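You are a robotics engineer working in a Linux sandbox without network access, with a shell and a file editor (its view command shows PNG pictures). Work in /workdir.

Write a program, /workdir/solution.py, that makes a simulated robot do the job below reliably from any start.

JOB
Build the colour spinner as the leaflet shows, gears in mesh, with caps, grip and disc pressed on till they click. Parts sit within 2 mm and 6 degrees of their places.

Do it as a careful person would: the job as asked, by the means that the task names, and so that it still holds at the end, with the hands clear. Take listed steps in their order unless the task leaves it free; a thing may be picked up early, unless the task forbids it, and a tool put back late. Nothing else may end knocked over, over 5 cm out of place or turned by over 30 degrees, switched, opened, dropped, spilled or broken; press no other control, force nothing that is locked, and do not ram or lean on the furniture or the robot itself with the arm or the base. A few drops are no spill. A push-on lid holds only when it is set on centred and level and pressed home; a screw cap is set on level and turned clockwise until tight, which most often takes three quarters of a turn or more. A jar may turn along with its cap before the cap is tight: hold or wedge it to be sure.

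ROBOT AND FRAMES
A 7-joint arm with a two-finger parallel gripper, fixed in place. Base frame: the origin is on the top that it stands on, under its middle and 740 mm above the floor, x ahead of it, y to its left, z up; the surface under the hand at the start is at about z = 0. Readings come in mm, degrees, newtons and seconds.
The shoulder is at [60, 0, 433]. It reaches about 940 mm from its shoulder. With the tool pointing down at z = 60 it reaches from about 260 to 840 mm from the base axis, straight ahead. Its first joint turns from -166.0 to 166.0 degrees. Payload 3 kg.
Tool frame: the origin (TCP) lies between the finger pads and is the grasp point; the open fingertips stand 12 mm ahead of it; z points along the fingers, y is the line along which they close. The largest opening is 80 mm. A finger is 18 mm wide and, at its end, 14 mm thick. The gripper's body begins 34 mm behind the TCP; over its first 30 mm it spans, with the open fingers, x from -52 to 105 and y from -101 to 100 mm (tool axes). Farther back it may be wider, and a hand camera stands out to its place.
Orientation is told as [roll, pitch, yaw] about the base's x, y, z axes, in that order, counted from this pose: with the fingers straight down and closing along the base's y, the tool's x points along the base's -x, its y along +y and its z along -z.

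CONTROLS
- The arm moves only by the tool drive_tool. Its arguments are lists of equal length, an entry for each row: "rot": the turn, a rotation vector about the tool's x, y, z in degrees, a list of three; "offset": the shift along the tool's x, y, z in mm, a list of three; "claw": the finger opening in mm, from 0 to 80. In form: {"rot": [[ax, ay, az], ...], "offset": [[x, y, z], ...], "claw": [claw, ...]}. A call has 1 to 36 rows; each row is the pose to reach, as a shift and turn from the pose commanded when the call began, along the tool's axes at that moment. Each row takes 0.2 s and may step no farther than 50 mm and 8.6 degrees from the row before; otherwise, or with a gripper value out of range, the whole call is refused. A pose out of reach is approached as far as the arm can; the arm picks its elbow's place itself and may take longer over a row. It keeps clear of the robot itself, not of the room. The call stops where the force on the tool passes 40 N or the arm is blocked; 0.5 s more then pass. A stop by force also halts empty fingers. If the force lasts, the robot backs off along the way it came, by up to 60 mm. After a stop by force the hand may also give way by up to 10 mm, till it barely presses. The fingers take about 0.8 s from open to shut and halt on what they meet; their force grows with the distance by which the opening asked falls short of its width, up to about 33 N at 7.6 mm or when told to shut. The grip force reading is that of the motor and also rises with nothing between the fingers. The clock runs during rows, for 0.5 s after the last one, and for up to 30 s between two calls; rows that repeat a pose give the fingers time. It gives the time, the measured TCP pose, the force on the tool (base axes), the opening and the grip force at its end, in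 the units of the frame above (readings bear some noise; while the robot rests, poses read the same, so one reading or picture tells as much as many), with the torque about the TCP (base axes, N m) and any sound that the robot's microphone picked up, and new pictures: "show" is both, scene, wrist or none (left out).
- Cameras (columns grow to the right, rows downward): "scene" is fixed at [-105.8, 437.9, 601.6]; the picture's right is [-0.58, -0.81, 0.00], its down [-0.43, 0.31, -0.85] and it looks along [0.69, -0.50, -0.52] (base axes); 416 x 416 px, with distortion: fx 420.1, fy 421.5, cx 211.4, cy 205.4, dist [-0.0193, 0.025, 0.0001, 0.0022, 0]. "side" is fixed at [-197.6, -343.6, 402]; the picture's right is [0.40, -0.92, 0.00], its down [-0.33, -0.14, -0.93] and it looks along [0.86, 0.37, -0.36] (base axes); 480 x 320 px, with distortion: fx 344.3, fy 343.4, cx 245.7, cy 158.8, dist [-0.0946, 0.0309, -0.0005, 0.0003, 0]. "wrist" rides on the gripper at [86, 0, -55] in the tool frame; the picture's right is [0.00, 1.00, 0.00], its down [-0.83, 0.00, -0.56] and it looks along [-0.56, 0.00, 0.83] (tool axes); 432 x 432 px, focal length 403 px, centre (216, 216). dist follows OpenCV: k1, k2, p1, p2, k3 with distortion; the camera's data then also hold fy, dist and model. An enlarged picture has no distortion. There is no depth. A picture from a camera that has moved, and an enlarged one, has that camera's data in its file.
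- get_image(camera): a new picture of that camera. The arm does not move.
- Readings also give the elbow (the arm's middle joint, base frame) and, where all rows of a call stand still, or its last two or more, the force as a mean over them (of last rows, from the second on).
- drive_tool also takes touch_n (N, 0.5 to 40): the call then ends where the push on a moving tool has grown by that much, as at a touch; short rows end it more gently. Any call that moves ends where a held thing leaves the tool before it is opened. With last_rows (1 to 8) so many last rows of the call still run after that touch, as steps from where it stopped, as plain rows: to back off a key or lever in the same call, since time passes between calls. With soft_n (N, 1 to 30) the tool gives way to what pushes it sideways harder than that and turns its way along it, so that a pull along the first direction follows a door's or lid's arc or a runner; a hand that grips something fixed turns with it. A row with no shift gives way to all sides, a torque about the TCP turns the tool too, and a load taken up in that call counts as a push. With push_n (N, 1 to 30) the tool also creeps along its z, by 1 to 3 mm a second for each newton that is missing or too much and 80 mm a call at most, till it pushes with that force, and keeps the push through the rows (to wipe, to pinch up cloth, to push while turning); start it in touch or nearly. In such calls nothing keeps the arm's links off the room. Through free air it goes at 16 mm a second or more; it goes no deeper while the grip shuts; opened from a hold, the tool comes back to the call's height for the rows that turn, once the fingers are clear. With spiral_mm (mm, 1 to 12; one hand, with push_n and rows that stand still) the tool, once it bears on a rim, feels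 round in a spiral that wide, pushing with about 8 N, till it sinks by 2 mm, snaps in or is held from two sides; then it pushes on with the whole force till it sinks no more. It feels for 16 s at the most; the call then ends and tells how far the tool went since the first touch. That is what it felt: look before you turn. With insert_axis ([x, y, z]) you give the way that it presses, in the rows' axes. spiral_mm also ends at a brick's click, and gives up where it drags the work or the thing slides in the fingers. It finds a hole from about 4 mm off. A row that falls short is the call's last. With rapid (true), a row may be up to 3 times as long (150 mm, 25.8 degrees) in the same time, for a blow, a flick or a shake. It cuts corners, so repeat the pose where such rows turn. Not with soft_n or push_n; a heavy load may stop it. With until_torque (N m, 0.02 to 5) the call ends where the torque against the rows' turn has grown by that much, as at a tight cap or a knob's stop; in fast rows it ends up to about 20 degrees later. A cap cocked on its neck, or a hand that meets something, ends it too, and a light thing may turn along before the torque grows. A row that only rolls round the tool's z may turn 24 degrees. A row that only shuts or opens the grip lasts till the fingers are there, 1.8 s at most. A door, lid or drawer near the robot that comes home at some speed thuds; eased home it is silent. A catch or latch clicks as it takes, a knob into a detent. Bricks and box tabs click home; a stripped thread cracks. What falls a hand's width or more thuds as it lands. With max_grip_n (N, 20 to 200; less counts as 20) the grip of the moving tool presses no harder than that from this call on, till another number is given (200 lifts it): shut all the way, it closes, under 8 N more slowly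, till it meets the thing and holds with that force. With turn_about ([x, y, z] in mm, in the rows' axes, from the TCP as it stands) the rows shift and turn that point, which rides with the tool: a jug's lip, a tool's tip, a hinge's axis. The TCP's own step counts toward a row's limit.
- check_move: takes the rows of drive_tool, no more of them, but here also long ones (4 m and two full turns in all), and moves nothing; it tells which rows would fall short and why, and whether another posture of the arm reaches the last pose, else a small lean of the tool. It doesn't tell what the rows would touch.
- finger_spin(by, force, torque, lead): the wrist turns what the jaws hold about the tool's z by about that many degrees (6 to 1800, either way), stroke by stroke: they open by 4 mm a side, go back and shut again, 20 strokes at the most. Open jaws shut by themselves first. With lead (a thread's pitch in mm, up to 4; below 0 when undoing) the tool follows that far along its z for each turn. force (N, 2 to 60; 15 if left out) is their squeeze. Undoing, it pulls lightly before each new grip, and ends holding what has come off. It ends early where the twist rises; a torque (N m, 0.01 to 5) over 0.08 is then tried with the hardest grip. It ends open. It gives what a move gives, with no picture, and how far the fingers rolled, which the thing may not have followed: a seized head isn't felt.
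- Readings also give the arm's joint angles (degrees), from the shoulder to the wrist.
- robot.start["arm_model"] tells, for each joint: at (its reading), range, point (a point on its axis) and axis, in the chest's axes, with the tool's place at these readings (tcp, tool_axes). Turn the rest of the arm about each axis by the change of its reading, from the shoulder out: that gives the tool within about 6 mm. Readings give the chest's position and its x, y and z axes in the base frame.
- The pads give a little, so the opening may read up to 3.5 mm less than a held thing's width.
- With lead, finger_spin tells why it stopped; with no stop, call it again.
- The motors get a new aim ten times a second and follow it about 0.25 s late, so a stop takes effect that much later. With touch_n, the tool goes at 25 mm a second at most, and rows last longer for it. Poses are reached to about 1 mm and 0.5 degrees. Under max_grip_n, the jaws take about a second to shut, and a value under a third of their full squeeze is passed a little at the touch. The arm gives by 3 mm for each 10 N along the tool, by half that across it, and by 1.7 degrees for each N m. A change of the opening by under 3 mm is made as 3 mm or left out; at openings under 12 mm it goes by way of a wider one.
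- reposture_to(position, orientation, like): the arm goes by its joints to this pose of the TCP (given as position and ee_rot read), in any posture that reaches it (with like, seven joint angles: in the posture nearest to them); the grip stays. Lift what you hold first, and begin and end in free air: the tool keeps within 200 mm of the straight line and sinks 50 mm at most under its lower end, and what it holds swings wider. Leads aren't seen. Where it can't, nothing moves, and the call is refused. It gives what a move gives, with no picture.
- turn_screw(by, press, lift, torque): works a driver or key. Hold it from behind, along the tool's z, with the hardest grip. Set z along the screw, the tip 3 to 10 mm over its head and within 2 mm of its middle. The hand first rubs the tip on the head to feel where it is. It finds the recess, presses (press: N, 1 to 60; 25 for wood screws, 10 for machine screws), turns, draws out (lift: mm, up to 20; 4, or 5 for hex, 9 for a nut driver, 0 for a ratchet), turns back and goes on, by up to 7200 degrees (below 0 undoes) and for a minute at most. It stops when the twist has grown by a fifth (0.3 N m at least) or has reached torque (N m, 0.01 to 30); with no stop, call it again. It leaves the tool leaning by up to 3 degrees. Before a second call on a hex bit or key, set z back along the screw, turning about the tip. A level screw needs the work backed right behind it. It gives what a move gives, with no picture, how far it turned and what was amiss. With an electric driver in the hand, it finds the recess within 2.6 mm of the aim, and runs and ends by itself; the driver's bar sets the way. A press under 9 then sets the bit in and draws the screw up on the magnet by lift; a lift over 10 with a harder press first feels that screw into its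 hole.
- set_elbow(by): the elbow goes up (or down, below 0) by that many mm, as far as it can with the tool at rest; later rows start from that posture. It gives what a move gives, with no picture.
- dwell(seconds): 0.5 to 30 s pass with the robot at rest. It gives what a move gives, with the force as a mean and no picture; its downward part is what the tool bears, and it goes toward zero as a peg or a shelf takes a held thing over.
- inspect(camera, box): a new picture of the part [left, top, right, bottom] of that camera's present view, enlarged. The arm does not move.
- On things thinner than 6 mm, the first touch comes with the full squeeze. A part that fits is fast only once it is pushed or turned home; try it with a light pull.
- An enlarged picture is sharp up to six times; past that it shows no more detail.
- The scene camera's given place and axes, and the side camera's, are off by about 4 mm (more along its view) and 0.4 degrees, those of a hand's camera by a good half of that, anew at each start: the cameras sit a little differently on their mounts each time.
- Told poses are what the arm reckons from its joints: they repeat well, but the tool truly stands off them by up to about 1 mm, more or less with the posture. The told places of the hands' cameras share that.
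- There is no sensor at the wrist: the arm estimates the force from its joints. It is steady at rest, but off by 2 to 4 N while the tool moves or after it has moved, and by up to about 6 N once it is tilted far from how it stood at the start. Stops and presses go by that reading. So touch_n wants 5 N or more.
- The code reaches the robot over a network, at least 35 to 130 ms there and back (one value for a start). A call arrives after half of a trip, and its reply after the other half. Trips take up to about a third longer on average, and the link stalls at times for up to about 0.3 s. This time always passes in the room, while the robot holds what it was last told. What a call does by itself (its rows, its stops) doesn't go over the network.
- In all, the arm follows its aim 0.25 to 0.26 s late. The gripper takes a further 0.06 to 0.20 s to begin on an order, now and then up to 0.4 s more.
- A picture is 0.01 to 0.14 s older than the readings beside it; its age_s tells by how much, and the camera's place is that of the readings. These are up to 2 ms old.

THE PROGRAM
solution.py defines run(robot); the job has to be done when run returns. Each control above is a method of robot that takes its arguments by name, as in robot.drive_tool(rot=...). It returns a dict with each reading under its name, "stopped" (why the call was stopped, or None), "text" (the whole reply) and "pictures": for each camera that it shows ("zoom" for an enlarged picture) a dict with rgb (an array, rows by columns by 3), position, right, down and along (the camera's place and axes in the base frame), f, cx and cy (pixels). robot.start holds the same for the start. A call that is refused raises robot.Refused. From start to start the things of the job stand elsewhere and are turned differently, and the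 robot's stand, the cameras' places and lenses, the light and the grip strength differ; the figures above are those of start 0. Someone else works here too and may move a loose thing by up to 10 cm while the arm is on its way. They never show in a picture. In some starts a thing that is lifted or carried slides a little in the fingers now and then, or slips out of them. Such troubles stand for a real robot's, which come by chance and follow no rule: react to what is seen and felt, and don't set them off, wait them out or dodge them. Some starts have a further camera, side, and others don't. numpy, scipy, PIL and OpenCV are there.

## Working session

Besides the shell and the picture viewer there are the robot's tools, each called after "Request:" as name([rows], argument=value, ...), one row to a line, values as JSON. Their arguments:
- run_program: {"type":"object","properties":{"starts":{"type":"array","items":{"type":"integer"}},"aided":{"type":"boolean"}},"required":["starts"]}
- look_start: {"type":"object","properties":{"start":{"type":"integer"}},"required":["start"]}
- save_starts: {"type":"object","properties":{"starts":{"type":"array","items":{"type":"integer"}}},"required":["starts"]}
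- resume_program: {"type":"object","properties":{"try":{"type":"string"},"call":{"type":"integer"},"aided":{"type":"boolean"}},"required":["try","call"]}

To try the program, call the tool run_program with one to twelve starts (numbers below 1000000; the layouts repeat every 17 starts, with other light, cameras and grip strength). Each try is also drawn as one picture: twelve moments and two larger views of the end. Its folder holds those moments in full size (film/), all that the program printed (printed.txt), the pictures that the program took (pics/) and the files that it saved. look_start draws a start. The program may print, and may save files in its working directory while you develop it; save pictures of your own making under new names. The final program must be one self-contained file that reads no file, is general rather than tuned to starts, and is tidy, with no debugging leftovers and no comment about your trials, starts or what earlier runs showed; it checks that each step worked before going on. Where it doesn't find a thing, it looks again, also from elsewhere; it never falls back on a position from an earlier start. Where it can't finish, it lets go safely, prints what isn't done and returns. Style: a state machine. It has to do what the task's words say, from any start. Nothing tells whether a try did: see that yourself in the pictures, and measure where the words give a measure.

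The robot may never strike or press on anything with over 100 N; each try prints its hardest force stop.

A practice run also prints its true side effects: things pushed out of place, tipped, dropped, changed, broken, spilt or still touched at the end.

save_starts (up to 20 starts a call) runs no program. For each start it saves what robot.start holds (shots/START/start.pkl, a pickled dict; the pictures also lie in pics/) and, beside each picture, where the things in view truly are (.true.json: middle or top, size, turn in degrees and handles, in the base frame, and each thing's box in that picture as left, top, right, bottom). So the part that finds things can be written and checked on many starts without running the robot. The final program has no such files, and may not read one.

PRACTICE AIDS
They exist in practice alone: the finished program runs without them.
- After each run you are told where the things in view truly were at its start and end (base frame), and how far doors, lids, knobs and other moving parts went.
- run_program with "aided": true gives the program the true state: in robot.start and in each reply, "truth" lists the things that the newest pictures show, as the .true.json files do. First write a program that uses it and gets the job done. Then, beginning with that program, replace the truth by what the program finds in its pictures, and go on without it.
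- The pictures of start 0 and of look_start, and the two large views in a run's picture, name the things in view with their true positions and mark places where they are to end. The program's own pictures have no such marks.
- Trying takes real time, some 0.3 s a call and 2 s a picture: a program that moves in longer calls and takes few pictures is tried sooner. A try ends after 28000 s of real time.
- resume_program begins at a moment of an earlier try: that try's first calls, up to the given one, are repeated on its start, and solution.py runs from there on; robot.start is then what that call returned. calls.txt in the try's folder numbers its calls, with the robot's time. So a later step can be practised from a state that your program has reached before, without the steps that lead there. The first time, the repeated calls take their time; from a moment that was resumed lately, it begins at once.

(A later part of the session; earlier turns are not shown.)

```bash
cd /workdir && sed -n 328,375p solution.py; cat src/i_builder.py
```

```text
        """Poses from start to goal that keep round the shoulder and turn the way that the wrist can."""
        shoulder = self.kinematics.shoulder

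        def values(frame):
            lean, yaw = self.kinematics.unwound(frame)
            return np.r_[gap(frame[:3, 3], shoulder), self.kinematics.azimuth(frame[:3, 3]), frame[2, 3], yaw, lean]

        first, last = values(start), values(goal)
        change = last - first
        length = np.linalg.norm([change[0], np.radians(change[1]) * max(first[0], last[0]), change[2]])
        count = int(np.ceil(max(length / ROW_SHIFT, (abs(change[3]) + np.linalg.norm(change[4:])) / ROW_TURN, 1e-6)))
        return [pose(shoulder * (1, 1, 0) + turn(Z * v[1]) @ (v[0], 0, v[2]), turn(v[4:]) @ tool_axes(v[3]))
                for v in np.linspace(first, last, count + 1)[1:]]

    def move(self, *goals, step=ROW_SHIFT, **options):
        """Goes in straight lines through the goals."""
        poses = []
        for goal in goals:
            poses += self.line(poses[-1] if poses else self.aim, goal, step)
        return self.follow(poses, **options)

    def can_follow(self, poses):
        poses = poses[::-1][::int(np.ceil(len(poses) / 36))][::-1]
        return 'would fall short' not in self.robot.check_move(**self.rows(poses))['text']

    def set_claw(self, opening):
        self.claw = opening
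        return self.follow([self.aim] * 2)

    def press(self, force, poses=None, **options):
        """Pushes straight down with a force, standing still or going through some poses."""
        rows, down = self.rows(poses or [self.aim] * 10), (-self.aim[2, :3]).tolist()
        self.take(self.robot.drive_tool(**rows, push_n=force, insert_axis=down, **options), None)

    def ease(self):
        """Takes most of a downward push off, by the way that the arm has given."""
        self.move(shifted(self.aim, Z * 0.3 * max(self.reply['contact_force'][2], 0)), step=5)

    def raise_elbow(self):
        """Keeps the elbow from wandering off to the side."""
        if abs(self.joints[2]) > 20:
            self.take(self.robot.set_elbow(by=150), self.aim)

    def rest(self, seconds=0.5):
        return self.take(self.robot.dwell(seconds=seconds), self.aim)


# ---------------------------------------------------------------- the kit, in the plate's frame


# ---------------------------------------------------------------- the job

TOUCH = 16.0
CARRYING_STEP = ROW_SHIFT / 2
PRESS, HARDEST_PRESS = 30.0, 40.0
MOST_VISITS = 20
# The turns, row by row, that work a part's bore over the edge of a tip.
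WIGGLE = (0, 0, 0, 0, 3, 6, 8, 4, 0, -4, -8, -4, 0, 0)
# How far from the base the camera looks for the plate, and its slant.
LOOKOUTS = [(480, 16), (600, 30)]
# The camera's turn about the plate, its slant and its distance.
CALIBRATION_VIEWS = [(0, 34, 230), (0, 50, 230), (90, 34, 230), (90, 5, 230), (180, 34, 230), (180, 34, 170)]


class State(Enum):
    FIND_PLATE = auto()
    CALIBRATE = auto()
    SURVEY = auto()
    NEXT_STEP = auto()
    SEARCH = auto()
    APPROACH = auto()
    NUDGE = auto()
    GRASP = auto()
    CARRY = auto()
    SET_DOWN = auto()
    INSERT = auto()
    PRESS = auto()
    VERIFY = auto()
    NOT_THERE = auto()
    LOST = auto()
    CHECK_CRANK = auto()
    TURN_CRANK = auto()
    GIVE_UP = auto()
    FINISH = auto()
    END = auto()


class Builder:
    """The state machine. Each state is a method that returns the next state."""

    def __init__(self, robot):
        self.arm, self.bench = Arm(robot), Bench()
        self.eye, self.planner = Eye(self.arm, self.bench), Planner(self.arm, self.bench)
        self.step = self.thing = self.held = self.width = self.plan = self.last_seen = None
        self.plate_checked = self.ill_held = False
        self.visits = Counter()

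    def run(self):
        state = State.FIND_PLATE
        while state is not State.END:
            self.visits[state] += 1
            if self.visits[state] > MOST_VISITS:
                state = {State.GIVE_UP: State.FINISH, State.FINISH: State.END}.get(state, State.GIVE_UP)
                continue
            try:
                state = getattr(self, state.name.lower())()
            except self.arm.robot.Refused:
                self.arm.rest()

    # -- moves that several states share

    def travel(self, goal, opening=OPEN):
        """Brings the hand to a pose by a way above the things; tells whether it got there."""
        arm, carried = self.arm, self.thing if self.held is not None else None
        arm.claw = arm.claw if carried else opening
        balls = np.vstack([hand_balls(round(arm.opening)), finger_balls(round(max(arm.opening, arm.claw)))])
        if carried:
            balls = np.vstack([balls, moved_balls(self.held, carried.kind.shape.balls)])
        arm.raise_elbow()
        path = next(filter(arm.can_follow, self.planner.routes(goal, balls, self.bench.solids(carried))), None)
        arrived = path is not None and arm.move(*path, goal, step=CARRYING_STEP if carried else ROW_SHIFT)
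        if carried:
            carried.frame = arm.at @ self.held
        if not arrived:
            self.planner.failed.append(goal)
        return arrived

    def look_at(self, target, distance, yaws, slants):
        for _ in range(3):
            plan = self.planner.viewpoint(target, distance, yaws, slants, 0 if self.held is None else 14)
            if not plan:
                return False
            if self.travel(plan.tool):
                return self.arm.rest()
        return False

    def any_yaw(self):
        return heading(-self.arm.aim[:3, 0]) + np.arange(0, 360, 30)

    def measure_plate(self):
        """Measures the plate from the side of its letters; tells whether it was there."""
        plate = self.bench.plate
        yaws = heading(plate[:3, 1]) + np.array([0, 20, -20, 40, -40, 60, -60])
        if self.look_at(apply(plate, (0, -10, 35)), 200, yaws, (42, 32, 50, 20)) and self.eye.track_plate():
            return True
        self.planner.failed.append(self.arm.aim)
        return False

    def track_plate(self):
        """Measures the plate. If it is not at its last place, looks for it from above."""
        bench, last = self.bench, self.bench.plate
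        for _ in range(3):
            if self.measure_plate():
                return True
            if self.look_at(last[:3, 3], 450, self.any_yaw(), (0, 10, 20)):
                score, plate = find_plate(self.eye.picture())
                if score > 0.4 and distance_between(plate, last) < 150:
                    bench.move_plate(shifted(plate, Z * last[2, 3]))
                    if self.measure_plate():
                        return True
                    bench.move_plate(last)
        return False

    def reach_in(self):
        """Goes gently from over the part to the planned pose; backs out if something is in the way."""
        arm, plan = self.arm, self.plan
        arm.claw = plan.opening
        arm.move(plan.hover, plan.hover)
        if arm.move(plan.tool, plan.tool, step=5, touch_n=8) or arm.is_near(plan.tool, 2.5, 2):
            return True
        self.planner.failed.append(plan.hover)
        arm.move(plan.hover)
        return False

    def holds(self):
        return abs(self.arm.opening + 1 - self.width) < 3.5

    def let_go(self):
        """Opens the fingers a little and draws them back along their length."""
        arm = self.arm
        self.thing.frame, self.held = arm.at @ self.held, None
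        arm.set_claw(self.plan.opening)
        arm.move(arm.aim @ pose(-Z * 14), step=7)
        arm.move(arm.aim @ pose(-Z * (HOVER - 14)))

    def lower(self, goal, force=TOUCH):
        """Goes down to a pose or to a touch; returns the height that is left."""
        self.arm.move(goal, goal, step=4, touch_n=force)
        return self.arm.at[2, 3] - goal[2, 3]

    def twist(self, angle):
        """Turns the held part about its axle."""
        self.arm.move(turned_about(self.arm.aim, self.bench.axle(self.step.axle)[:3, 3], Z * angle))

    # -- finding the kit

    def find_plate(self):
        """Looks round for the plate. The hand stays near the base, as the room is not known yet."""
        arm, bench = self.arm, self.bench
        bench.plate = None
        if arm.at[2, 3] < 380:
            arm.move(shifted(arm.aim, Z * (390 - arm.aim[2, 3])))
        azimuths = sorted((0, 45, -45, 90, -90), key=lambda azimuth: abs(azimuth - arm.home_azimuth))
        places = list(product(LOOKOUTS, azimuths))
        (radius, slant), azimuth = places[(self.visits[State.FIND_PLATE] - 1) % len(places)]
        if self.look_at(turn(Z * azimuth) @ (radius, 0, 0), 570, [azimuth], (slant, slant + 6)):
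            view = self.eye.picture()
            score, plate = find_plate(view)
            if score > 0.6:
                bench.plate = bench.board = plate
                return State.CALIBRATE
        return State.FIND_PLATE

    def calibrate(self):
        """Measures the plate's place and the camera's seat from the marks on the plate, seen from several sides."""
        bench, camera = self.bench, self.eye.camera
        camera.grey = board_grey(self.eye.whole, bench.plate)
        yaw, sightings = heading(-bench.plate[:3, 0]) + 20 * (1 - self.visits[State.CALIBRATE]), []
        for turned, slant, distance in CALIBRATION_VIEWS:
            target = apply(bench.plate, (0, -15, PLATE_TOP))
            yaws, slants = yaw + turned + np.array([0, -30, 30]), slant + np.array([0, -10, 10, -20])
            if self.look_at(target, distance, yaws, slants):
                view = self.eye.zoom(target, 95)
                sightings.append((view, see_marks(view, bench.plate, 10)))
                if sum(len(marks) for _, marks in sightings) >= 2:
                    bench.plate, _ = adjust(sightings, bench.plate, camera)
        sightings = [(view, see_marks(view, bench.plate, 3, bench.axles())) for view, _ in sightings]
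        if sum(len(marks) for _, marks in sightings) >= 12:
            bench.plate, misfit = adjust(sightings, bench.plate, camera)
            if misfit < 0.4:
                bench.board = bench.plate
                return State.SURVEY
        camera.seat = np.eye(4)
        return State.FIND_PLATE

    def survey(self):
        """Finds the leaflet and the parts from above."""
        bench = self.bench
        yaws = heading(-bench.plate[:3, 0]) + np.array([0, 180, 30, 150, -30, 210, 60, 120])
        if self.look_at(apply(bench.plate, (0, 60, 0)), 600, yaws, (0, 10, -10, 20)):
            score, leaflet = find_leaflet(self.eye.picture(), bench.plate)
            bench.leaflet = leaflet if score > 0.5 else None
        for x in (-220, 0, 220):
            if bench.missing(SURE_FIT) and self.look_at(apply(bench.plate, (x, 10, 0)), 470, yaws, (0, 10, -10, 20)):
                self.eye.scan()
        return State.SEARCH if bench.missing() else State.NEXT_STEP

    def search(self):
        """Looks for the missing parts: first round the place where one was last seen, then at all other ground."""
        bench = self.bench
        cells = grid(bench.board, (-460, -200), (460, 240), 20, 8).reshape(-1, 3)
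        cells = cells[np.min([solid.distance(cells) for solid in bench.tall_solids()], axis=0) > 0]
        origin = bench.plate[:3, 3] if self.last_seen is None else self.last_seen
        for slants in ((0, 15, 30, 45), (35, 50, 20)):
            unseen = cells
            while len(unseen) and bench.missing():
                near = np.linalg.norm(unseen[:, None] - unseen, axis=2) < 70
                target = unseen[np.argmax(near.sum(1) * np.exp(-np.linalg.norm(unseen - origin, axis=1) / 120))]
                done = np.linalg.norm(unseen - target, axis=1) < 45
                if self.look_at(target, 340, self.any_yaw(), slants):
                    view = self.eye.scan(fallen=self.last_seen is not None)
                    done |= view.shows(view.project(unseen), 35) & ~view.hidden(unseen, self.eye.blockers())
                unseen = unseen[~done]
            self.eye.mistakes.clear()
        return State.NEXT_STEP if not self.step or bench.loose(self.step.kind) else State.GIVE_UP

    # -- one step of the leaflet

    def next_step(self):
        done = [thing.step for thing in self.bench.things]
        step = next((step for step in STEPS if step not in done), None)
        if step is not self.step:
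            self.step = step
            self.visits.clear()
            self.planner.failed.clear()
        if not step:
            return State.CHECK_CRANK
        loose = self.bench.loose(step.kind)
        if not loose:
            return State.SEARCH
        self.thing = min(loose, key=lambda thing: gap(thing.middle, self.bench.plate[:3, 3]))
        return State.APPROACH

    def approach(self):
        """Brings the open hand over the part and measures it from there; one that is hidden there, from elsewhere."""
        thing, plan = self.thing, self.planner.taking(self.thing, self.step)
        in_sight = plan and self.planner.sight_room(plan.hover, thing.middle) > 7
        if in_sight:
            if not (self.travel(plan.hover, plan.opening) and self.arm.rest()):
                return State.APPROACH
        elif not any(self.look_at(thing.middle, distance, self.any_yaw(), (34, 20, 45, 5, 55, 65))
                     for distance in (190, 260, 340)):
            return State.GIVE_UP
        if not self.eye.locate(thing):
            return State.NOT_THERE
        self.plan = self.planner.taking(thing, self.step)
        if not self.plan and in_sight:
            return State.APPROACH
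        if not self.plan:
            return State.GIVE_UP if thing.quality > SURE_FIT else State.NOT_THERE
        hover = self.plan.hover
        if not (self.arm.is_near(hover, 10, 12) if in_sight else self.travel(hover, self.plan.opening)):
            return State.APPROACH
        return State.GRASP if self.plan.stroke is None else State.NUDGE

    def nudge(self):
        """Pushes the part to where it can be taken."""
        arm, plan = self.arm, self.plan
        if self.reach_in():
            arm.move(shifted(plan.tool, plan.stroke), step=2, touch_n=8)
            self.thing.frame = shifted(self.thing.frame, (arm.at - plan.tool)[:3, 3] * (1, 1, 0))
            arm.move(shifted(arm.aim, -3 * unit(plan.stroke)))
            arm.move(arm.aim @ pose(-Z * HOVER), step=20)
        return State.APPROACH

    def grasp(self):
        arm, plan = self.arm, self.plan
        if not self.reach_in():
            return State.APPROACH
        arm.set_claw(0)
        shape = self.thing.kind.shape.as_taken(self.thing.frame)
        self.held = pinched(shape, inverse(plan.tool) @ self.thing.frame)
        self.width = grip_width(shape, self.held)
        if not self.holds():
            self.held = None
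            arm.set_claw(plan.opening)
            arm.move(plan.hover)
            return State.APPROACH
        if self.thing.perched and self.step.clicks:
            return State.PRESS
        rise = 8
        if self.thing.perched:
            rise += self.bench.seat(self.step)[1] - self.thing.frame[2, 3]
        arm.move(shifted(arm.aim, Z * rise), step=6)
        if arm.arrived:
            arm.move(self.planner.way_out(self.thing, self.held, shifted(plan.hover, Z * rise)), step=CARRYING_STEP)
        self.thing.perched = self.plate_checked = False
        self.ill_held = shape.held_at != self.thing.kind.shape.held_at
        return State.CARRY

    def placing(self):
        """A gear held by its wheel, or a part to be pressed on that has slid in the fingers, is put down first."""
        task = self.thing, self.held, self.step
        fitting = None if self.ill_held else self.planner.fitting(*task)
        return fitting or self.planner.setting_down(*task)

    def carry(self):
        """Brings the part over its place, and measures there how it sits in the fingers."""
        arm = self.arm
        plan = self.placing()
        if not plan:
            return State.GIVE_UP
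        arrived = self.holds() and self.travel(plan.hover) and arm.rest()
        if not self.holds():
            return State.LOST
        if not arrived:
            return State.CARRY
        held = self.eye.fit_held(self.thing, self.held)
        if held is not None:
            slid = np.linalg.norm(apply(held - self.held, self.thing.kind.shape.grasp_point)) > 3.5
            self.held, self.ill_held = held, self.ill_held or slid and self.step.clicks
        self.thing.frame = arm.at @ self.held
        if plan.final and not self.eye.sight(self.step) and not self.plate_checked:
            self.plate_checked = True
            return State.CARRY if self.track_plate() else State.GIVE_UP
        self.plan = self.placing()
        if not (self.plan and arm.is_near(self.plan.hover, 12 if self.plan.final else 35, 20)):
            return State.CARRY
        return State.INSERT if self.plan.final else State.SET_DOWN

    def set_down(self):
        """Puts the part on the board, to take it again in a better way."""
        arm, plan, thing = self.arm, self.plan, self.thing
        arm.move(plan.hover, shifted(plan.tool, Z * 14), step=15)
        self.lower(plan.tool, 6)
        if not self.holds():
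            return State.LOST
        self.let_go()
        thing.frame = settled(thing.kind.shape, thing.frame)
        return State.APPROACH

    def insert(self):
        """Lowers the part over its axle. Stuck on the tip, it wiggles and then feels round; on teeth, it turns."""
        arm, plan, step = self.arm, self.plan, self.step
        seat, tip = self.bench.seat(step)
        over = shifted(plan.tool, Z * (tip - (plan.tool @ self.held)[2, 3]))
        arm.move(shifted(over, Z * 28), step=15)
        for height in (10, 2.5):
            arm.move(*[shifted(over, Z * height)] * 2, step=12)
            arm.make_up(0.5)
        goal, arm.clicks, last, stops_on_tip, stops_below = shifted(plan.tool, -Z), 0, np.inf, 0, 0
        while stops_below < 5:
            left = self.lower(goal)
            if not self.holds():
                return State.LOST
            foot = (arm.at @ self.held)[:3, 3]
            on_tip, stuck = foot[2] > tip - (2.2 if step.clicks else 3), last - left < 1
            if not on_tip and (left < 2.5 or step.clicks):
                break
            if stuck and on_tip:
                stops_on_tip += 1
                if stops_on_tip == 1:
                    arm.press(10, [turned_about(arm.aim, foot, Z * angle) for angle in WIGGLE])
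                elif stops_on_tip == 2:
                    arm.press(10, spiral_mm=4)
                else:
                    arm.move(shifted(arm.aim, Z * 20), step=8)
                    return State.CARRY
            elif stuck:
                stops_below += 1
                if step.meshes:
                    arm.move(shifted(arm.aim, Z * 3))
                    self.twist(step.kind.shape.pitch * (-1) ** stops_below * 0.3 * stops_below)
            goal, last = shifted(arm.at, Z * (goal - arm.at)[2, 3]), left
        if step.clicks:
            return State.PRESS
        pin_astray = heading((inverse(seat) @ arm.at @ self.held)[:, 0])
        if step.kind.shape.cranked and left < 2.5 and 2 < abs(pin_astray) < 12:
            arm.move(shifted(arm.at, Z * 0.3))
            self.twist(-pin_astray)
        self.let_go()
        return State.VERIFY

    def press(self):
        """Presses till the part clicks."""
        arm = self.arm
        for options in ({}, {'spiral_mm': 2}):
            if not arm.clicks:
                arm.press(PRESS, **options)
                arm.ease()
            if not arm.clicks:
                self.lower(shifted(arm.aim, -Z * 25), HARDEST_PRESS)
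                arm.ease()
        self.thing.clicked, arm.clicks = arm.clicks > 0, 0
        self.let_go()
        return State.VERIFY

    def verify(self):
        """Looks whether the part sits at its place. One that should have clicked is pressed once more if it did not."""
        if not self.track_plate():
            return State.GIVE_UP
        thing, (seat, tip) = self.thing, self.bench.seat(self.step)
        thing.frame = spun(seat, heading((inverse(seat) @ thing.frame)[:, 0]))
        fit = self.eye.fit_upright(thing, tip - seat[2, 3])
        if fit.quality < GOOD_FIT and not thing.clicked:
            return State.LOST
        spin = heading((inverse(seat) @ fit.frame)[:, 0])
        silent = self.step.clicks and self.visits[State.PRESS] < 2
        astray = thing.kind.shape.cranked and abs(spin) > 5 and self.visits[State.INSERT] < 3
        if not thing.clicked and (silent or astray or fit.frame[2, 3] - seat[2, 3] > 1.5):
            thing.frame, thing.perched = fit.frame, True
            return State.APPROACH
        thing.frame = spun(seat, spin)
        thing.step, thing.quality, thing.perched = self.step, 1.0, False
        return State.NEXT_STEP

    def not_there(self):
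        """The part has been moved, or something else was taken for it."""
        self.eye.mistakes.append((self.thing.kind, self.thing.middle))
        return State.LOST

    def lost(self):
        self.last_seen, self.held = self.thing.middle * (1, 1, 0), None
        self.bench.things.remove(self.thing)
        return State.SEARCH

    # -- the end

    def crank_turn(self):
        """How far the crank with its grip stands turned from the way that the leaflet shows."""
        return heading(apply(inverse(self.bench.axle(self.step.axle)), self.thing.middle))

    def check_crank(self):
        """Looks from above whether the pressing has turned the crank."""
        self.thing = self.bench.fitted(BLACK_GRIP)
        self.step = self.thing.step
        if self.look_at(self.thing.middle, 170, self.any_yaw(), (8, 16, 24, 34)):
            fit = self.eye.fit_level(self.thing, 6)
            self.thing.frame = fit.frame
            if fit.quality > SURE_FIT and abs(self.crank_turn()) > 4.5 and self.visits[State.TURN_CRANK] < 2:
                return State.TURN_CRANK
        return State.FINISH

    def turn_crank(self):
        """Turns the crank back by its grip."""
        plan = self.plan = self.planner.grasp(self.thing, self.step)
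        if plan and self.travel(plan.hover, plan.opening) and self.reach_in():
            self.arm.set_claw(0)
            self.held = inverse(plan.tool) @ self.thing.frame
            self.twist(-self.crank_turn())
            self.let_go()
        return State.CHECK_CRANK if self.track_plate() else State.FINISH

    def give_up(self):
        """Puts down what the hand holds."""
        arm = self.arm
        if self.held is not None:
            self.plan = self.planner.setting_down(self.thing, self.held, self.step)
            if not (self.plan and self.travel(self.plan.hover)):
                self.plan = Plan(0, shifted(arm.aim, -Z * arm.aim[2, 3]), opening=arm.opening + 10)
            self.lower(self.plan.tool, 6)
            self.let_go()
        return State.FINISH

    def finish(self):
        """Takes the hand clear, and tells what is not done."""
        arm = self.arm
        self.travel(shifted(arm.aim, Z * np.clip(200 - arm.aim[2, 3], 0, 120)))
        done = [thing.step for thing in self.bench.things]
        left = [str(step) for step in STEPS if step not in done]
        print('Not done: ' + '; '.join(left) if left else 'The colour spinner is built.')
        return State.END


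def run(robot):
    Builder(robot).run()
```

```bash
cd /workdir && cat src/g_plan.py
```

```text
# ---------------------------------------------------------------- the workplace, and plans for the hand in it

HOVER = 55.0
SIGHTING_HEIGHT = 48.0
SIGHT_ROOM = 14.0
NUDGE = 36.0
MOST_LEAN = 60.0
MOST_FITTING_LEAN = 26.0
# What a plan costs more if the part has to be stood up first, or even laid down and then stood up.
STANDING_COST, LAYING_COST = 60.0, 200.0


@dataclass(eq=False)
class Thing:
    """A part, where it was last seen, and the step that it has been fitted for."""
    kind: Kind
    frame: np.ndarray
    quality: float = 1.0
    step: Step = None
    perched: bool = False
    clicked: bool = False

    @property
    def middle(self):
        return apply(self.frame, self.kind.shape.middle)

    def solids(self):
        return self.kind.shape.solids(self.frame)


class Bench:
    """What is known of the workplace. Room that is not yet known to be free counts as taken."""

    def __init__(self):
        self.plate = self.board = self.leaflet = None
        self.things = []

    def move_plate(self, frame):
        """The plate lies loose on the board, and takes along what sits on its axles."""
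        change, self.plate = frame @ inverse(self.plate), frame
        for thing in self.things:
            if thing.step or thing.perched:
                thing.frame = change @ thing.frame

    def support(self, point, margin=0.0):
        """The height of the plate, the board or the table under a point."""
        for frame, (low, high) in ((self.plate, PLATE), (self.board, BOARD)):
            place = apply(inverse(frame), point)[:2]
            if ((place > low[:2] - margin) & (place < high[:2] + margin)).all():
                return self.board[2, 3] + high[2]
        return self.board[2, 3]

    def faces(self, without=None):
        """The wide, level tiers of the parts, on which another part may come to lie."""
        return [solid for solid in self.parts(without) if solid.half[0] > 20 and abs(solid.frame[2, 2]) > 0.95]

    def levels(self, point, without=None):
        """The heights of the table, the board and the plate, and of the faces near a point."""
        near = [face.top for face in self.faces(without) if gap(face.middle, point) < 45]
        return [*self.board[2, 3] + np.array([0, BOARD_TOP, PLATE_TOP]), *near]

    def bears(self, point, level, margin, without=None):
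        """Whether there is a top at that level under a point, give or take a margin."""
        on_face = any(face.top == level and gap(face.middle, point) < face.half[0] + margin
                      for face in self.faces(without))
        return on_face or self.support(point, -margin) <= level <= self.support(point, margin)

    def tall_solids(self):
        if self.plate is None:
            return STAND + [Solid.box(np.eye(4), (-1500, -1500, -50), (1500, 1500, 290))]
        foot, half = self.leaflet, LEAFLET_WIDTH / 2 + 8
        if foot is None:
            foot, half = self.board @ pose((0, 130, 0)), 450
        leaning = foot @ pose(axes=turn(-X * LEAFLET_LEAN))
        return STAND + [Solid.box(leaning, (-half, -5, -20), (half, 100, LEAFLET_LENGTH + 8))]

    def obstacles(self, without=None):
        """All that stands on the table and the board."""
        if self.plate is None:
            return self.tall_solids()
        return (self.tall_solids() + [Solid.box(self.plate, *PLATE)] + self.axles()
                + [Solid.rod(self.board, 3.5, BOARD_TOP, BOARD_TOP + 7, x, y) for x, y in PEGS] + self.parts(without))

    def fixed(self, boxes):
        """Solids for boxes about the board, once its place is known."""
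        return [] if self.plate is None else [Solid.box(self.board, *box) for box in boxes]

    def solids(self, without=None):
        return self.fixed([TABLE, BOARD, *WALLS]) + self.obstacles(without)

    def axles(self):
        return [Solid.rod(self.plate, 3, PLATE_TOP, top, x) for x, top in AXLES.values()]

    def parts(self, without=None):
        return [solid for thing in self.things if thing is not without for solid in thing.solids()]

    def loose(self, kind):
        return [thing for thing in self.things if thing.kind is kind and not thing.step]

    def missing(self, least_quality=0.0):
        return [kind for kind in KINDS
                if sum(thing.kind is kind and thing.quality > least_quality for thing in self.things) < kind.count]

    def note(self, new):
        """Notes a part. Of too many of a kind, the one that fitted its picture worst was a mistake."""
        self.things.append(new)
        if sum(thing.kind is new.kind for thing in self.things) > new.kind.count:
            self.things.remove(min(self.loose(new.kind), key=lambda thing: thing.quality))

    def fitted(self, kind):
        return next(thing for thing in self.things if thing.kind is kind and thing.step)

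    def axle(self, name):
        return self.plate @ pose(X * AXLES[name][0])

    def seat(self, step):
        """The pose of the step's part when it is home, and the height of the tip of the axle or pin that takes it."""
        seat = shifted(self.axle(step.axle), Z * step.height)
        if not (step.mate and step.clicks):
            return seat, self.plate[2, 3] + AXLES[step.axle][1]
        mate = self.fitted(step.mate)
        pin = mate.kind.shape.tiers[-1]
        tip = apply(mate.frame, (pin.x, 0, pin.top))
        return pose((*tip[:2], seat[2, 3]), seat[:3, :3]), tip[2]

    def spins(self, step, spin):
        """The turns on its seat, from the plate's x, that suit a part: a gear's gaps must take its mate's teeth."""
        if not step.meshes:
            return spin + np.arange(0.0, 360, 6)
        (count, _, phase), (mate_count, _, mate_phase) = WHEEL.teeth, SMALL_TEETH
        mate_spin = heading((inverse(self.plate) @ self.fitted(step.mate).frame)[:, 0])
        mate_tooth = wrap(mate_spin + mate_phase, 360 / mate_count)
        return 180 - mate_tooth * mate_count / count - phase + (np.arange(count) + 0.5) * 360 / count


@dataclass
class Plan:
    """A pose of the tool, the pose that it comes from, and the opening that clears the part.

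    A final plan fits the part. One with a stroke pushes it.
    """
    cost: float
    tool: np.ndarray
    hover: np.ndarray = None
    opening: float = OPEN
    final: bool = False
    stroke: np.ndarray = None


def cheapest(options, check, enough=12):
    """Of options (cost, value), the plan that is cheapest with the cost that its check adds; None if none passes."""
    plans = []
    for cost, value in sorted(options, key=lambda option: option[0]):
        if any(cost >= plan.cost for plan in plans) or len(plans) >= enough:
            break
        plan = check(value)
        if plan:
            plans.append(replace(plan, cost=plan.cost + cost))
    return min(plans, key=lambda plan: plan.cost, default=None)


def lean_of(axes):
    return float(np.degrees(np.arccos(np.clip(-axes[2, 2], -1, 1))))


def lowest(frame, balls):
    return float((balls[:, :3] @ frame[2, :3] - balls[:, 3]).min() + frame[2, 3])


def by_its_ends(held):
    return abs(held[1, 2]) > 0.7


def grip_width(shape, held=np.eye(4)):
    tier = shape.held_tier()
    if by_its_ends(held):
        return shape.height
    return 2 * tier.outer * (np.cos(np.pi / tier.teeth[0]) if tier.teeth else 1)


def most_standing_lean(shape):
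    """The lean from which a part that is let go is sure to settle on its foot."""
    return 0.6 * np.degrees(np.arctan2(shape.tiers[0].outer, shape.weight_height))


def lying_leans(shape):
    """The leans from which a part that is let go is sure to settle on its side or rim, the best first."""
    return shape.lies[0] + np.array((0, 3) if shape.flat else (0, -10, 10, 20))


def pinched(shape, held):
    """The pose in the hand that a part takes when the fingers close on it."""
    axis = held[:3, 2]
    point, kept = (shape.middle, Y) if by_its_ends(held) else (shape.grasp_point, X + Z)
    axes = turn(swing(axis, axis * kept)) @ held[:3, :3]
    return pose(apply(held, point) * (1, 0, 1) - axes @ point, axes)


def settled(shape, frame):
    """The pose in which a part comes to rest when it is let go on a level top."""
    touching = min(apply(frame, shape.balls[:, :3]), key=lambda point: point[2])
    if frame[2, 2] > 0.5:
        return turned_about(frame, touching, swing(frame[:3, 2], Z))
    lying = turn(Z * heading(frame[:3, 2])) @ turn(Y * shape.lies[0])
    axes = turn(swing(frame[:3, 2], lying[:, 2])) @ frame[:3, :3]
    return centred(shape, np.r_[apply(frame, shape.middle)[:2], touching[2] + shape.lies[1]], axes)


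def resting(shape, held, lean):
    """The tool's pose when the held part, leaning by that much, touches a level top at the origin."""
    righting = swing(DOWN @ held[:3, 2], Z)
    axes = turn(righting * (1 - lean / max(np.linalg.norm(righting), 1e-6))) @ DOWN
    part = pose(axes=axes) @ held
    return pose(-np.r_[apply(part, shape.middle * (lean > 60))[:2], lowest(part, shape.balls)], axes)


def least_lean(shape, held):
    """How nearly upright the hand can stand the held part on a level top."""
    for lean in np.arange(0.0, 120, 3):
        tool = resting(shape, held, lean)
        if lean_of(tool) < MOST_LEAN and lowest(tool, body_balls()) > 3:
            return lean
    return 180.0


class Planner:
    """Finds poses and paths in which the arm reaches and touches nothing."""

    def __init__(self, arm, bench):
        self.arm, self.bench = arm, bench
        self.failed = []

    def effort(self, frame, start=None):
        """The cost of turning the hand to a pose: high near the wrist's stops and near poses that have failed."""
        unwound = self.arm.kinematics.unwound
        (lean, yaw), (lean_now, yaw_now) = unwound(frame), unwound(self.arm.aim if start is None else start)
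        return (0.04 * (abs(yaw - yaw_now) + np.linalg.norm(lean - lean_now))
                + 0.4 * max(0, abs(yaw - self.arm.kinematics.easiest_yaw(frame)) - 135)
                + 60 * sum(distance_between(frame, bad) < 70 and turn_between(frame, bad) < 25 for bad in self.failed))

    def links_clear(self, joints):
        solids = self.bench.tall_solids()
        return clearance(self.arm.kinematics.arm_balls(joints), [solids[0], solids[-1], *self.bench.fixed(WALLS)]) > 8

    def reaches(self, frame, easily=True):
        """Whether the arm takes a pose with its links clear. One at the edge of its reach is not taken easily."""
        joints = self.arm.kinematics.solve(frame)
        return not easily if joints is None else self.links_clear(joints)

    def room(self, frames, balls, solids, limit=8.0):
        for frame in frames:
            limit = clearance(moved_balls(frame, balls), solids, limit)
            if limit < 0:
                break
        return limit

    def margin(self, frames, opening, solids):
        """The hand's clearance over some poses; its body must keep farther off than its fingers."""
        body = self.room(frames, body_balls(), solids, 10.0) - 2
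        return body if body < 0 else min(body, self.room(frames, finger_balls(round(opening)), solids))

    def leg(self, frame, height, balls, solids):
        """A free pose at that height or above to which the hand can rise, straight or away from the robot."""
        rise = max(0.0, height - frame[2, 3])
        outward = unit((frame[:3, 3] - self.arm.kinematics.shoulder) * (1, 1, 0))
        least = min(2, self.room([frame], balls, solids) - 0.5)
        tops = [shifted(frame, Z * rise + outward * share * max(rise, 20)) for share in (0, 0.5, 1, 1.5)]
        for easily, top in product((True, False), tops):
            if (self.room([top], balls, solids, 14) > 12
                    and self.room(self.arm.line(frame, top, 12), balls, solids) > least and self.reaches(top, easily)):
                return top
        return None

    def joint_crossing(self, first, last, lifted=False):
        """Poses that the joints sweep on their way to the plain posture, which undoes any winding of the wrist."""
        kinematics = self.arm.kinematics
        begin, end = kinematics.solve(first, self.arm.joints), kinematics.solve(last)
        if begin is None or end is None:
            return None
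        postures, poses = kinematics.sweep([begin] + [np.r_[begin[0], 0, 0, 135, begin[4:]]] * lifted + [end])
        return poses if all(map(self.links_clear, postures)) else None

    def lifted_crossing(self, first, last):
        return self.joint_crossing(first, last, lifted=True)

    def arc_crossing(self, first, last):
        poses = self.arm.arc(first, last)
        return poses if all(self.reaches(frame, False) for frame in poses[2::3]) else None

    def routes(self, goal, balls, solids):
        """Free paths to a pose, the best first. Those to a far pose rise, cross above everything and come down."""
        start, line = self.arm.aim, self.arm.line
        near = distance_between(start, goal) < 45 and turn_between(start, goal) < 35
        if near and self.room(line(start, goal, 15), balls, solids) > 2:
            yield line(start, goal)
        unknown = Solid.box(np.eye(4), (-1500, -1500, -50), (1500, 1500, 55))
        for crossing in (self.joint_crossing, self.arc_crossing, self.lifted_crossing):
            for height in (90, 110, 135, 165, 200, 250, 310, 390):
                first, last = (self.leg(frame, height, balls, solids) for frame in (start, goal))
                across = first is not None and last is not None and crossing(first, last)
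                if across and self.room(across, balls, solids + [unknown], 14) > 12:
                    up, down = (line(*ends) if distance_between(*ends) > 1 else []
                                for ends in ((start, first), (last, goal)))
                    yield up + across + down
                    break

    def sight_room(self, frame, target):
        """How far the line of sight from a pose to a target keeps off the stand and the leaflet."""
        line = as_balls(np.linspace(target, (frame @ CAMERA_MOUNT)[:3, 3], 60), 0)
        return SIGHT_ROOM if self.bench.plate is None else clearance(line, self.bench.tall_solids(), SIGHT_ROOM)

    def viewpoint(self, target, distance, yaws, slants, high=0.0):
        """A pose that shows a target that high above the picture's middle. The first yaw and slant are the best."""
        solids = self.bench.solids()

        def check(frame):
            sight = self.sight_room(frame, target)
            if sight > 2 and self.room([frame], hand_balls(OPEN), solids, 25) > 20 and self.reaches(frame):
                return Plan(2 * (SIGHT_ROOM - sight), frame)
            return None

        options = []
        for yaw, slant in product(yaws, slants):
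            axes = tool_axes(yaw, CAMERA_SLANT - high - slant)
            camera = pose(axes=axes) @ CAMERA_MOUNT @ pose(axes=turn(X * high))
            frame = pose(target - camera[:3, 3] - distance * camera[:3, 2], axes)
            options.append((abs(slant - slants[0]) + 0.05 * abs(wrap(yaw - yaws[0])) + self.effort(frame), frame))
< truncated lines 330-343 >
...se supposed
        shape = thing.kind.shape.as_taken(frame)
        solids, obstacles, own = self.bench.solids(thing), self.bench.obstacles(thing), shape.solids(frame)
        tier, centre = shape.held_tier(), apply(frame, shape.grasp_point)
        most_detour = np.inf if supposed is None else LAYING_COST
        skews = (0, -10, 10, -20, 20) if supposed is None and not finely else [0]
        if tier.teeth:
            spins = (np.arange(tier.teeth[0]) + 0.5) * 360 / tier.teeth[0] + tier.teeth[2] - 90
        else:
            spins = np.arange(0.0, 360, 180 if supposed is not None else 2 if finely else 10)
            if not shape.cranked:
                spins += heading(frame[:3, :3].T @ (Z if abs(frame[2, 2]) < 0.9 else -self.arm.aim[:3, 0]))
        options = []
        for skew, pitch in product(skews, np.arange(-180.0, 180, 2.5 if finely else 5)):
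            slant = turn(X * skew) @ turn(Y * pitch) @ DOWN
            turns = frame[:3, :3] @ Rotation.from_euler('z', spins, degrees=True).as_matrix() @ slant
            turns = turns[(-turns[:, 2, 2] > np.cos(np.radians(MOST_LEAN))) & (np.abs(turns[:, 2, 1]) < 0.45)]
            detour = self.detour(shape, inverse(pose(shape.grasp_point, slant))) if len(turns) else np.inf
            for axes in turns if detour < most_detour else []:
                awkward = 2 * abs(skew) + 0.3 * lean_of(axes) + 40 * abs(axes[2, 1])
                options.append((detour + awkward + self.effort(pose(centre, axes)), (axes, skew, detour)))

        def check(option):
            axes, skew, detour = option
            nominal = pose(centre - 6 * axes[:, 2], axes)
            if self.room([nominal], body_balls(), solids) < -8 or not self.reaches(nominal):
                return None
            for spare in (14, 7):
                opening = 2 * tier.outer + spare + min(shape.height, 18) * np.sin(np.radians(abs(skew)))
                for shortfall, tool in self.pad_places(shape, frame, axes, opening, solids):
                    hover = tool @ pose(-Z * HOVER)
                    way = [tool, tool @ pose(-Z * 12), tool @ pose(-Z * 30), shifted(tool, Z * 8), hover]
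                    if min(self.margin(way, opening, solids), self.margin(way[:3], opening, own)) < 0.8:
                        continue
                    if not (self.reaches(tool) and self.reaches(hover, easily=not finely)):
                        return None
                    held = inverse(tool) @ frame
                    if detour < STANDING_COST:
                        fitting = self.fitting(thing, held, step, hover)
                        further = np.clip(fitting.cost - 12, 0, STANDING_COST) if fitting else STANDING_COST
                    else:
                        further = max(0, self.detour(shape, held) - detour)
                    tight = max(0, 6 - self.margin(way[:1], opening, obstacles))
                    cost = shortfall + 3 * tight + (14 - spare) / 2 + further
                    return Plan(cost, tool, hover, opening) if detour + further < most_detour else None
            return None

        return cheapest(options, check, 12 if supposed is None else 1)

    @staticmethod
    def detour(shape, held):
        """The cost of getting a part that is held like this upright on its axle."""
        slant = lean_of(held)
        if slant <= MOST_FITTING_LEAN:
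            return slant
        lean = least_lean(shape, held)
        if lean <= most_standing_lean(shape):
            return STANDING_COST + 40 * lean / most_standing_lean(shape)
        return LAYING_COST + 0.1 * abs(slant - 90) if lean <= lying_leans(shape).max() else np.inf

    @staticmethod
    def pad_places(shape, frame, axes, opening, solids):
        """Poses with these axes, deep and shallow, that put much of the part's axis between the pads; with costs."""
        (low, high), tier, centre = shape.held_at, shape.held_tier(), apply(frame, shape.grasp_point)
        line = apply(frame, np.outer(np.arange(max(low - 2, tier.bottom), high + 0.1, 0.5), Z))
        steps = np.array(list(product(np.arange(-9, 9.1), [0], np.arange(-14, 4.1))))
        origins = centre + steps @ axes.T
        local = (line[None] - origins[:, None]) @ axes
        held = 0.5 * ((np.abs(local[..., 0]) < 8.2) & (np.abs(local[..., 2] - 3) < 8.2)).sum(1)
        corners = [(x, side * y, z) for x, z in ((-9, 4), (-9, 10), (-7, TIP), (0, TIP), (7, TIP), (9, 10), (9, 4))
                   for y in (grip_width(shape) / 2, opening / 2 + 7, opening / 2 + 14) for side in (-1, 1)]
        corners = origins[:, None] + np.array(corners) @ axes.T
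        room = np.min([solid.distance(corners).min(1) for solid in solids if solid.distance(centre) < 70]
                      + [np.full(len(origins), 9.0)], axis=0)
        if axes[:, 2] @ frame[:3, 2] < -0.85 or shape.tiers[0].outer > tier.outer:
            room = np.minimum(room, ((corners - frame[:3, 3]) @ frame[:3, 2]).min(1) - low + 1.8)
        off_centre = np.linalg.norm(np.cross(local[:, 0] - 3 * Z, axes.T @ frame[:3, 2]), axis=1)
        costs = (1.5 * np.maximum(min(14, held.max()) - held, 0) + 1.2 * off_centre + 8 * np.maximum(1.7 - room, 0)
                 + 0.2 * np.linalg.norm(steps + 3 * Z, axis=1))
        places = []
        for allowed in (room > 1, room > 3.5, (room > 1) & (steps[:, 2] < -7)):
            allowed = np.flatnonzero(allowed & (held >= 4.5))
            if len(allowed):
                best = allowed[costs[allowed].argmin()]
                places.append((0.5 * costs[best], pose(origins[best], axes)))
        return places

    def end_grasp(self, thing):
        """A grasp by the ends of a lying part, which serves to lay it down elsewhere."""
        shape, solids = thing.kind.shape, self.bench.solids(thing)
        if len(shape.tiers) > 1 or shape.flat or abs(thing.frame[2, 2]) > 0.3:
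            return None
        opening, level = round(shape.height + 10), lowest(thing.frame, shape.balls)

        def check(tool):
            hover = tool @ pose(-Z * HOVER)
            margin = self.margin([tool, tool @ pose(-Z * 20), shifted(tool, Z * 8), hover], opening, solids)
            if margin < 0.8 or not (self.reaches(tool) and self.reaches(hover)):
                return None
            return Plan(3 * (8 - margin), tool, hover, opening)

        options = []
        for side, skew, pitch, shift in product((90, -90), (0, -8, 8, -16, 16), range(-40, 41, 10), (0, -3, 3, -5, 5)):
            tool = pose(thing.middle, tool_axes(heading(thing.frame[:3, 2]) + side + skew, pitch)) @ pose(X * shift)
            tool = tool @ pose(Z * (level + 2.5 - lowest(tool, finger_balls(opening))) / tool[2, 2])
            options.append((abs(shift) + abs(skew) + 0.3 * abs(pitch) + self.effort(tool), tool))
        return cheapest(options, check)

    def way_out(self, thing, held, back):
        """Where the hand goes with a part that it has taken: straight up if there is room, or else back."""
        arm, top = self.arm, shifted(self.arm.aim, Z * 40)
        balls = np.vstack([hand_balls(round(arm.opening)), moved_balls(held, thing.kind.shape.balls)])
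        free = self.room(arm.line(arm.aim, top, 5), balls, self.bench.solids(thing)) > 4
        return top if free and self.reaches(top) else back

    def stances(self, point, level, solids):
        """Poses, with their costs, in which the shut fingers come down to a level at a point and the hand has room."""
        leans = [np.zeros(3)] + [way * lean for lean in (15, 30, 42) for way in ring(1, 0, 12)]
        found = []
        for yaw, lean in product(range(0, 360, 15), leans):
            tool = pose(point, turn(lean) @ tool_axes(yaw)) @ pose(-Z * 8)
            tool = shifted(tool, Z * (level + 2.5 - lowest(tool, finger_balls(0))))
            room = self.room([tool, tool @ pose(-Z * HOVER)], body_balls(), solids, 20)
            if room > 0 and abs(tool[2, 1]) < 0.35 and self.reaches(tool):
                found.append((0.2 * lean_of(tool) + 20 * abs(tool[2, 1]) + 0.5 * (20 - room) + self.effort(tool), tool))
        return sorted(found, key=lambda stance: stance[0])[:80]

    def nudge(self, thing):
        """A push with the shut fingers that moves a part, which they can't get round, to where there is more room."""
        bench, shape, fingers = self.bench, thing.kind.shape, finger_balls(0)
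        solids, own, level = bench.solids(thing), thing.solids(), lowest(thing.frame, shape.balls)

        def check(option):
            way, tool = option
            behind = (shifted(tool, -way * back) for back in range(8, 80, 2))
            tool = next(frame for frame in behind if self.room([frame, frame @ pose(-Z * 12)], fingers, own) > 2)
            stroke, hover = way * (NUDGE + 2), tool @ pose(-Z * HOVER)
            frames = [shifted(frame, stroke * share)
                      for frame in (tool, tool @ pose(-Z * 20), hover) for share in (0, 0.5, 1)]
            margin = self.margin(frames, 0, solids) if self.room([tool], fingers, solids) > 1.2 else 0
            if margin < 1.2 or not all(map(self.reaches, (tool, hover, shifted(tool, stroke)))):
                return None
            tight = 10 * max(0, 2.5 - margin) + 10 - self.room(frames, body_balls(), solids, 10)
            return Plan(tight, tool, hover, 0, stroke=stroke)

        options, stances = [], self.stances(thing.middle, level, bench.tall_solids())
        least_room = min(0.5, self.room([shifted(thing.frame, 2 * Z)], shape.balls, solids) - 0.5)
        for way in ring(1, 0, 24):
            end = thing.middle + way * NUDGE
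            frames = [shifted(thing.frame, way * NUDGE * share + 2 * Z) for share in (0.3, 0.6, 1)]
            place = apply(inverse(bench.board), end)[:2]
            safe = ((place > SAFE_GROUND[0]) & (place < SAFE_GROUND[1])).all() and bench.support(end, -8) > level - 5
            if not safe or self.room(frames, shape.balls, solids) < least_room:
                continue
            crowding = (sum(max(0, 35 - solid.distance(end)) for solid in solids if solid.top > level + 5)
                        + sum(max(0, 130 - solid.distance(end + 70 * Z)) for solid in bench.tall_solids()))
            for (cost, tool), aside in product(stances, (0, -6, 6, -12, 12)):
                aslant = abs(wrap(heading(way) - heading(tool[:3, 1]), 90))
                options.append((crowding + cost + 0.2 * aslant + 1.5 * abs(aside),
                                (way, shifted(tool, np.cross(Z, way) * aside))))
        return cheapest(options, check)

    # -- putting a part

    def fitting(self, thing, held, step, start=None):
        """Brings the part, held at that pose in the hand, to its seat. A spacer may slide the last bit by itself."""
        if lean_of(held) > MOST_FITTING_LEAN + 3:
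            return None
        shape, solids = thing.kind.shape, self.bench.solids(thing)
        start = self.arm.aim if start is None else start
        seat, tip = self.bench.seat(step)
        width = grip_width(shape)
        spins = self.bench.spins(step, heading((inverse(seat) @ start @ held)[:, 0]))
        options = []
        for spin, short in product(spins, (0, 5, 10, 13) if shape.reversible else [0]):
            tool = shifted(spun(seat, spin), Z * short) @ inverse(held)
            pin_astray = max(0, abs(wrap(spin)) - 8) * shape.cranked
            options.append((self.effort(tool, start) + 3 * pin_astray + 0.6 * short, (tool, short)))

        def check(option):
            tool, short = option
            hover = shifted(tool, Z * (tip - seat[2, 3] - short)) @ pose((-0.3 * shape.radius, 0, -SIGHTING_HEIGHT))
            way = [tool, tool @ pose(-Z * 15), tool @ pose(-Z * HOVER)]
            margin = self.room(way[:1], finger_balls(round(width)), solids)
            margin = min(margin, self.margin(way, width + 8, solids)) if margin > 0.3 else margin
            if margin < 0.3 or not (self.reaches(tool) and self.reaches(hover)):
                return None
            tight = max(0, 7 - self.room(way[:1], body_balls(), solids))
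            return Plan(3 * tight + 10 * max(0, 1.8 - margin), tool, hover, width + 8, True)

        return cheapest(options, check)

    def free_spots(self, thing):
        """Spots of the board with room for the part, well apart from each other, with their costs."""
        board, size = self.bench.board, thing.kind.shape.size
        spots = grid(board, BOARD[0][:2] + (90, 25), BOARD[1][:2] - (90, 25), 10, BOARD_TOP).reshape(-1, 3)
        room = np.min([solid.distance(spots + 5 * Z) for solid in self.bench.obstacles(thing)], axis=0) - size
        to_thing, to_plate, to_arm = (np.linalg.norm((spots - point)[:, :2], axis=1)
                                      for point in (thing.middle, board[:3, 3], self.arm.kinematics.shoulder))
        costs = np.maximum(45 - room, 0) + 0.03 * (to_thing + to_plate) + 0.2 * np.maximum(340 - to_arm, 0)
        chosen = []
        for index in np.argsort(costs):
            if room[index] > 10 and len(chosen) < 8 and all(gap(spots[index], spot) > 35 for _, spot in chosen):
                chosen.append((costs[index], spots[index]))
        return chosen

    def setting_down(self, thing, held, step):
        """Stands the held part on a free spot of the board, or lays it down there such that it can be stood up."""
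        shape, solids, obstacles = thing.kind.shape, self.bench.solids(thing), self.bench.obstacles(thing)
        opening, spots = self.arm.opening + 13, self.free_spots(thing)
        leans = [(40 * lean / most_standing_lean(shape), lean)
                 for lean in np.arange(0, min(most_standing_lean(shape), lean_of(held)) + 0.1, 3)]
        leans += [(LAYING_COST + abs(lean - shape.lies[0]), lean) for lean in lying_leans(shape)]
        options = []
        for lean_cost, lean in leans:
            rest = resting(shape, held, lean)
            drop = max(0, 1.2 - lowest(rest, finger_balls(round(opening))))
            if drop > 3 or lean_of(rest) > MOST_LEAN or lowest(rest, body_balls()) + drop < 3 - BOARD_TOP:
                continue
            for (spot_cost, spot), yaw in product(spots, heading(-self.arm.aim[:3, 0]) + np.arange(0, 360, 30)):
                tool = pose(spot + Z * drop, turn(Z * yaw)) @ rest
                options.append((lean_cost + spot_cost + 6 * drop + self.effort(tool), (tool, drop, lean)))

        def check(option):
            tool, drop, lean = option
            way, hover = [tool, tool @ pose(-Z * 20), tool @ pose(-Z * HOVER)], shifted(tool, Z * 45)
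            if self.margin(way, opening, solids) < 0.5 or not (self.reaches(tool) and self.reaches(hover)):
                return None
            if lean > 60 and not self.grasp(thing, step, settled(shape, shifted(tool, -Z * drop) @ held)):
                return None
            tight = max(0, 10 - self.room(way, hand_balls(round(opening)), obstacles, 10))
            return Plan(2 * tight, tool, hover, opening)

        return cheapest(options, check)
```

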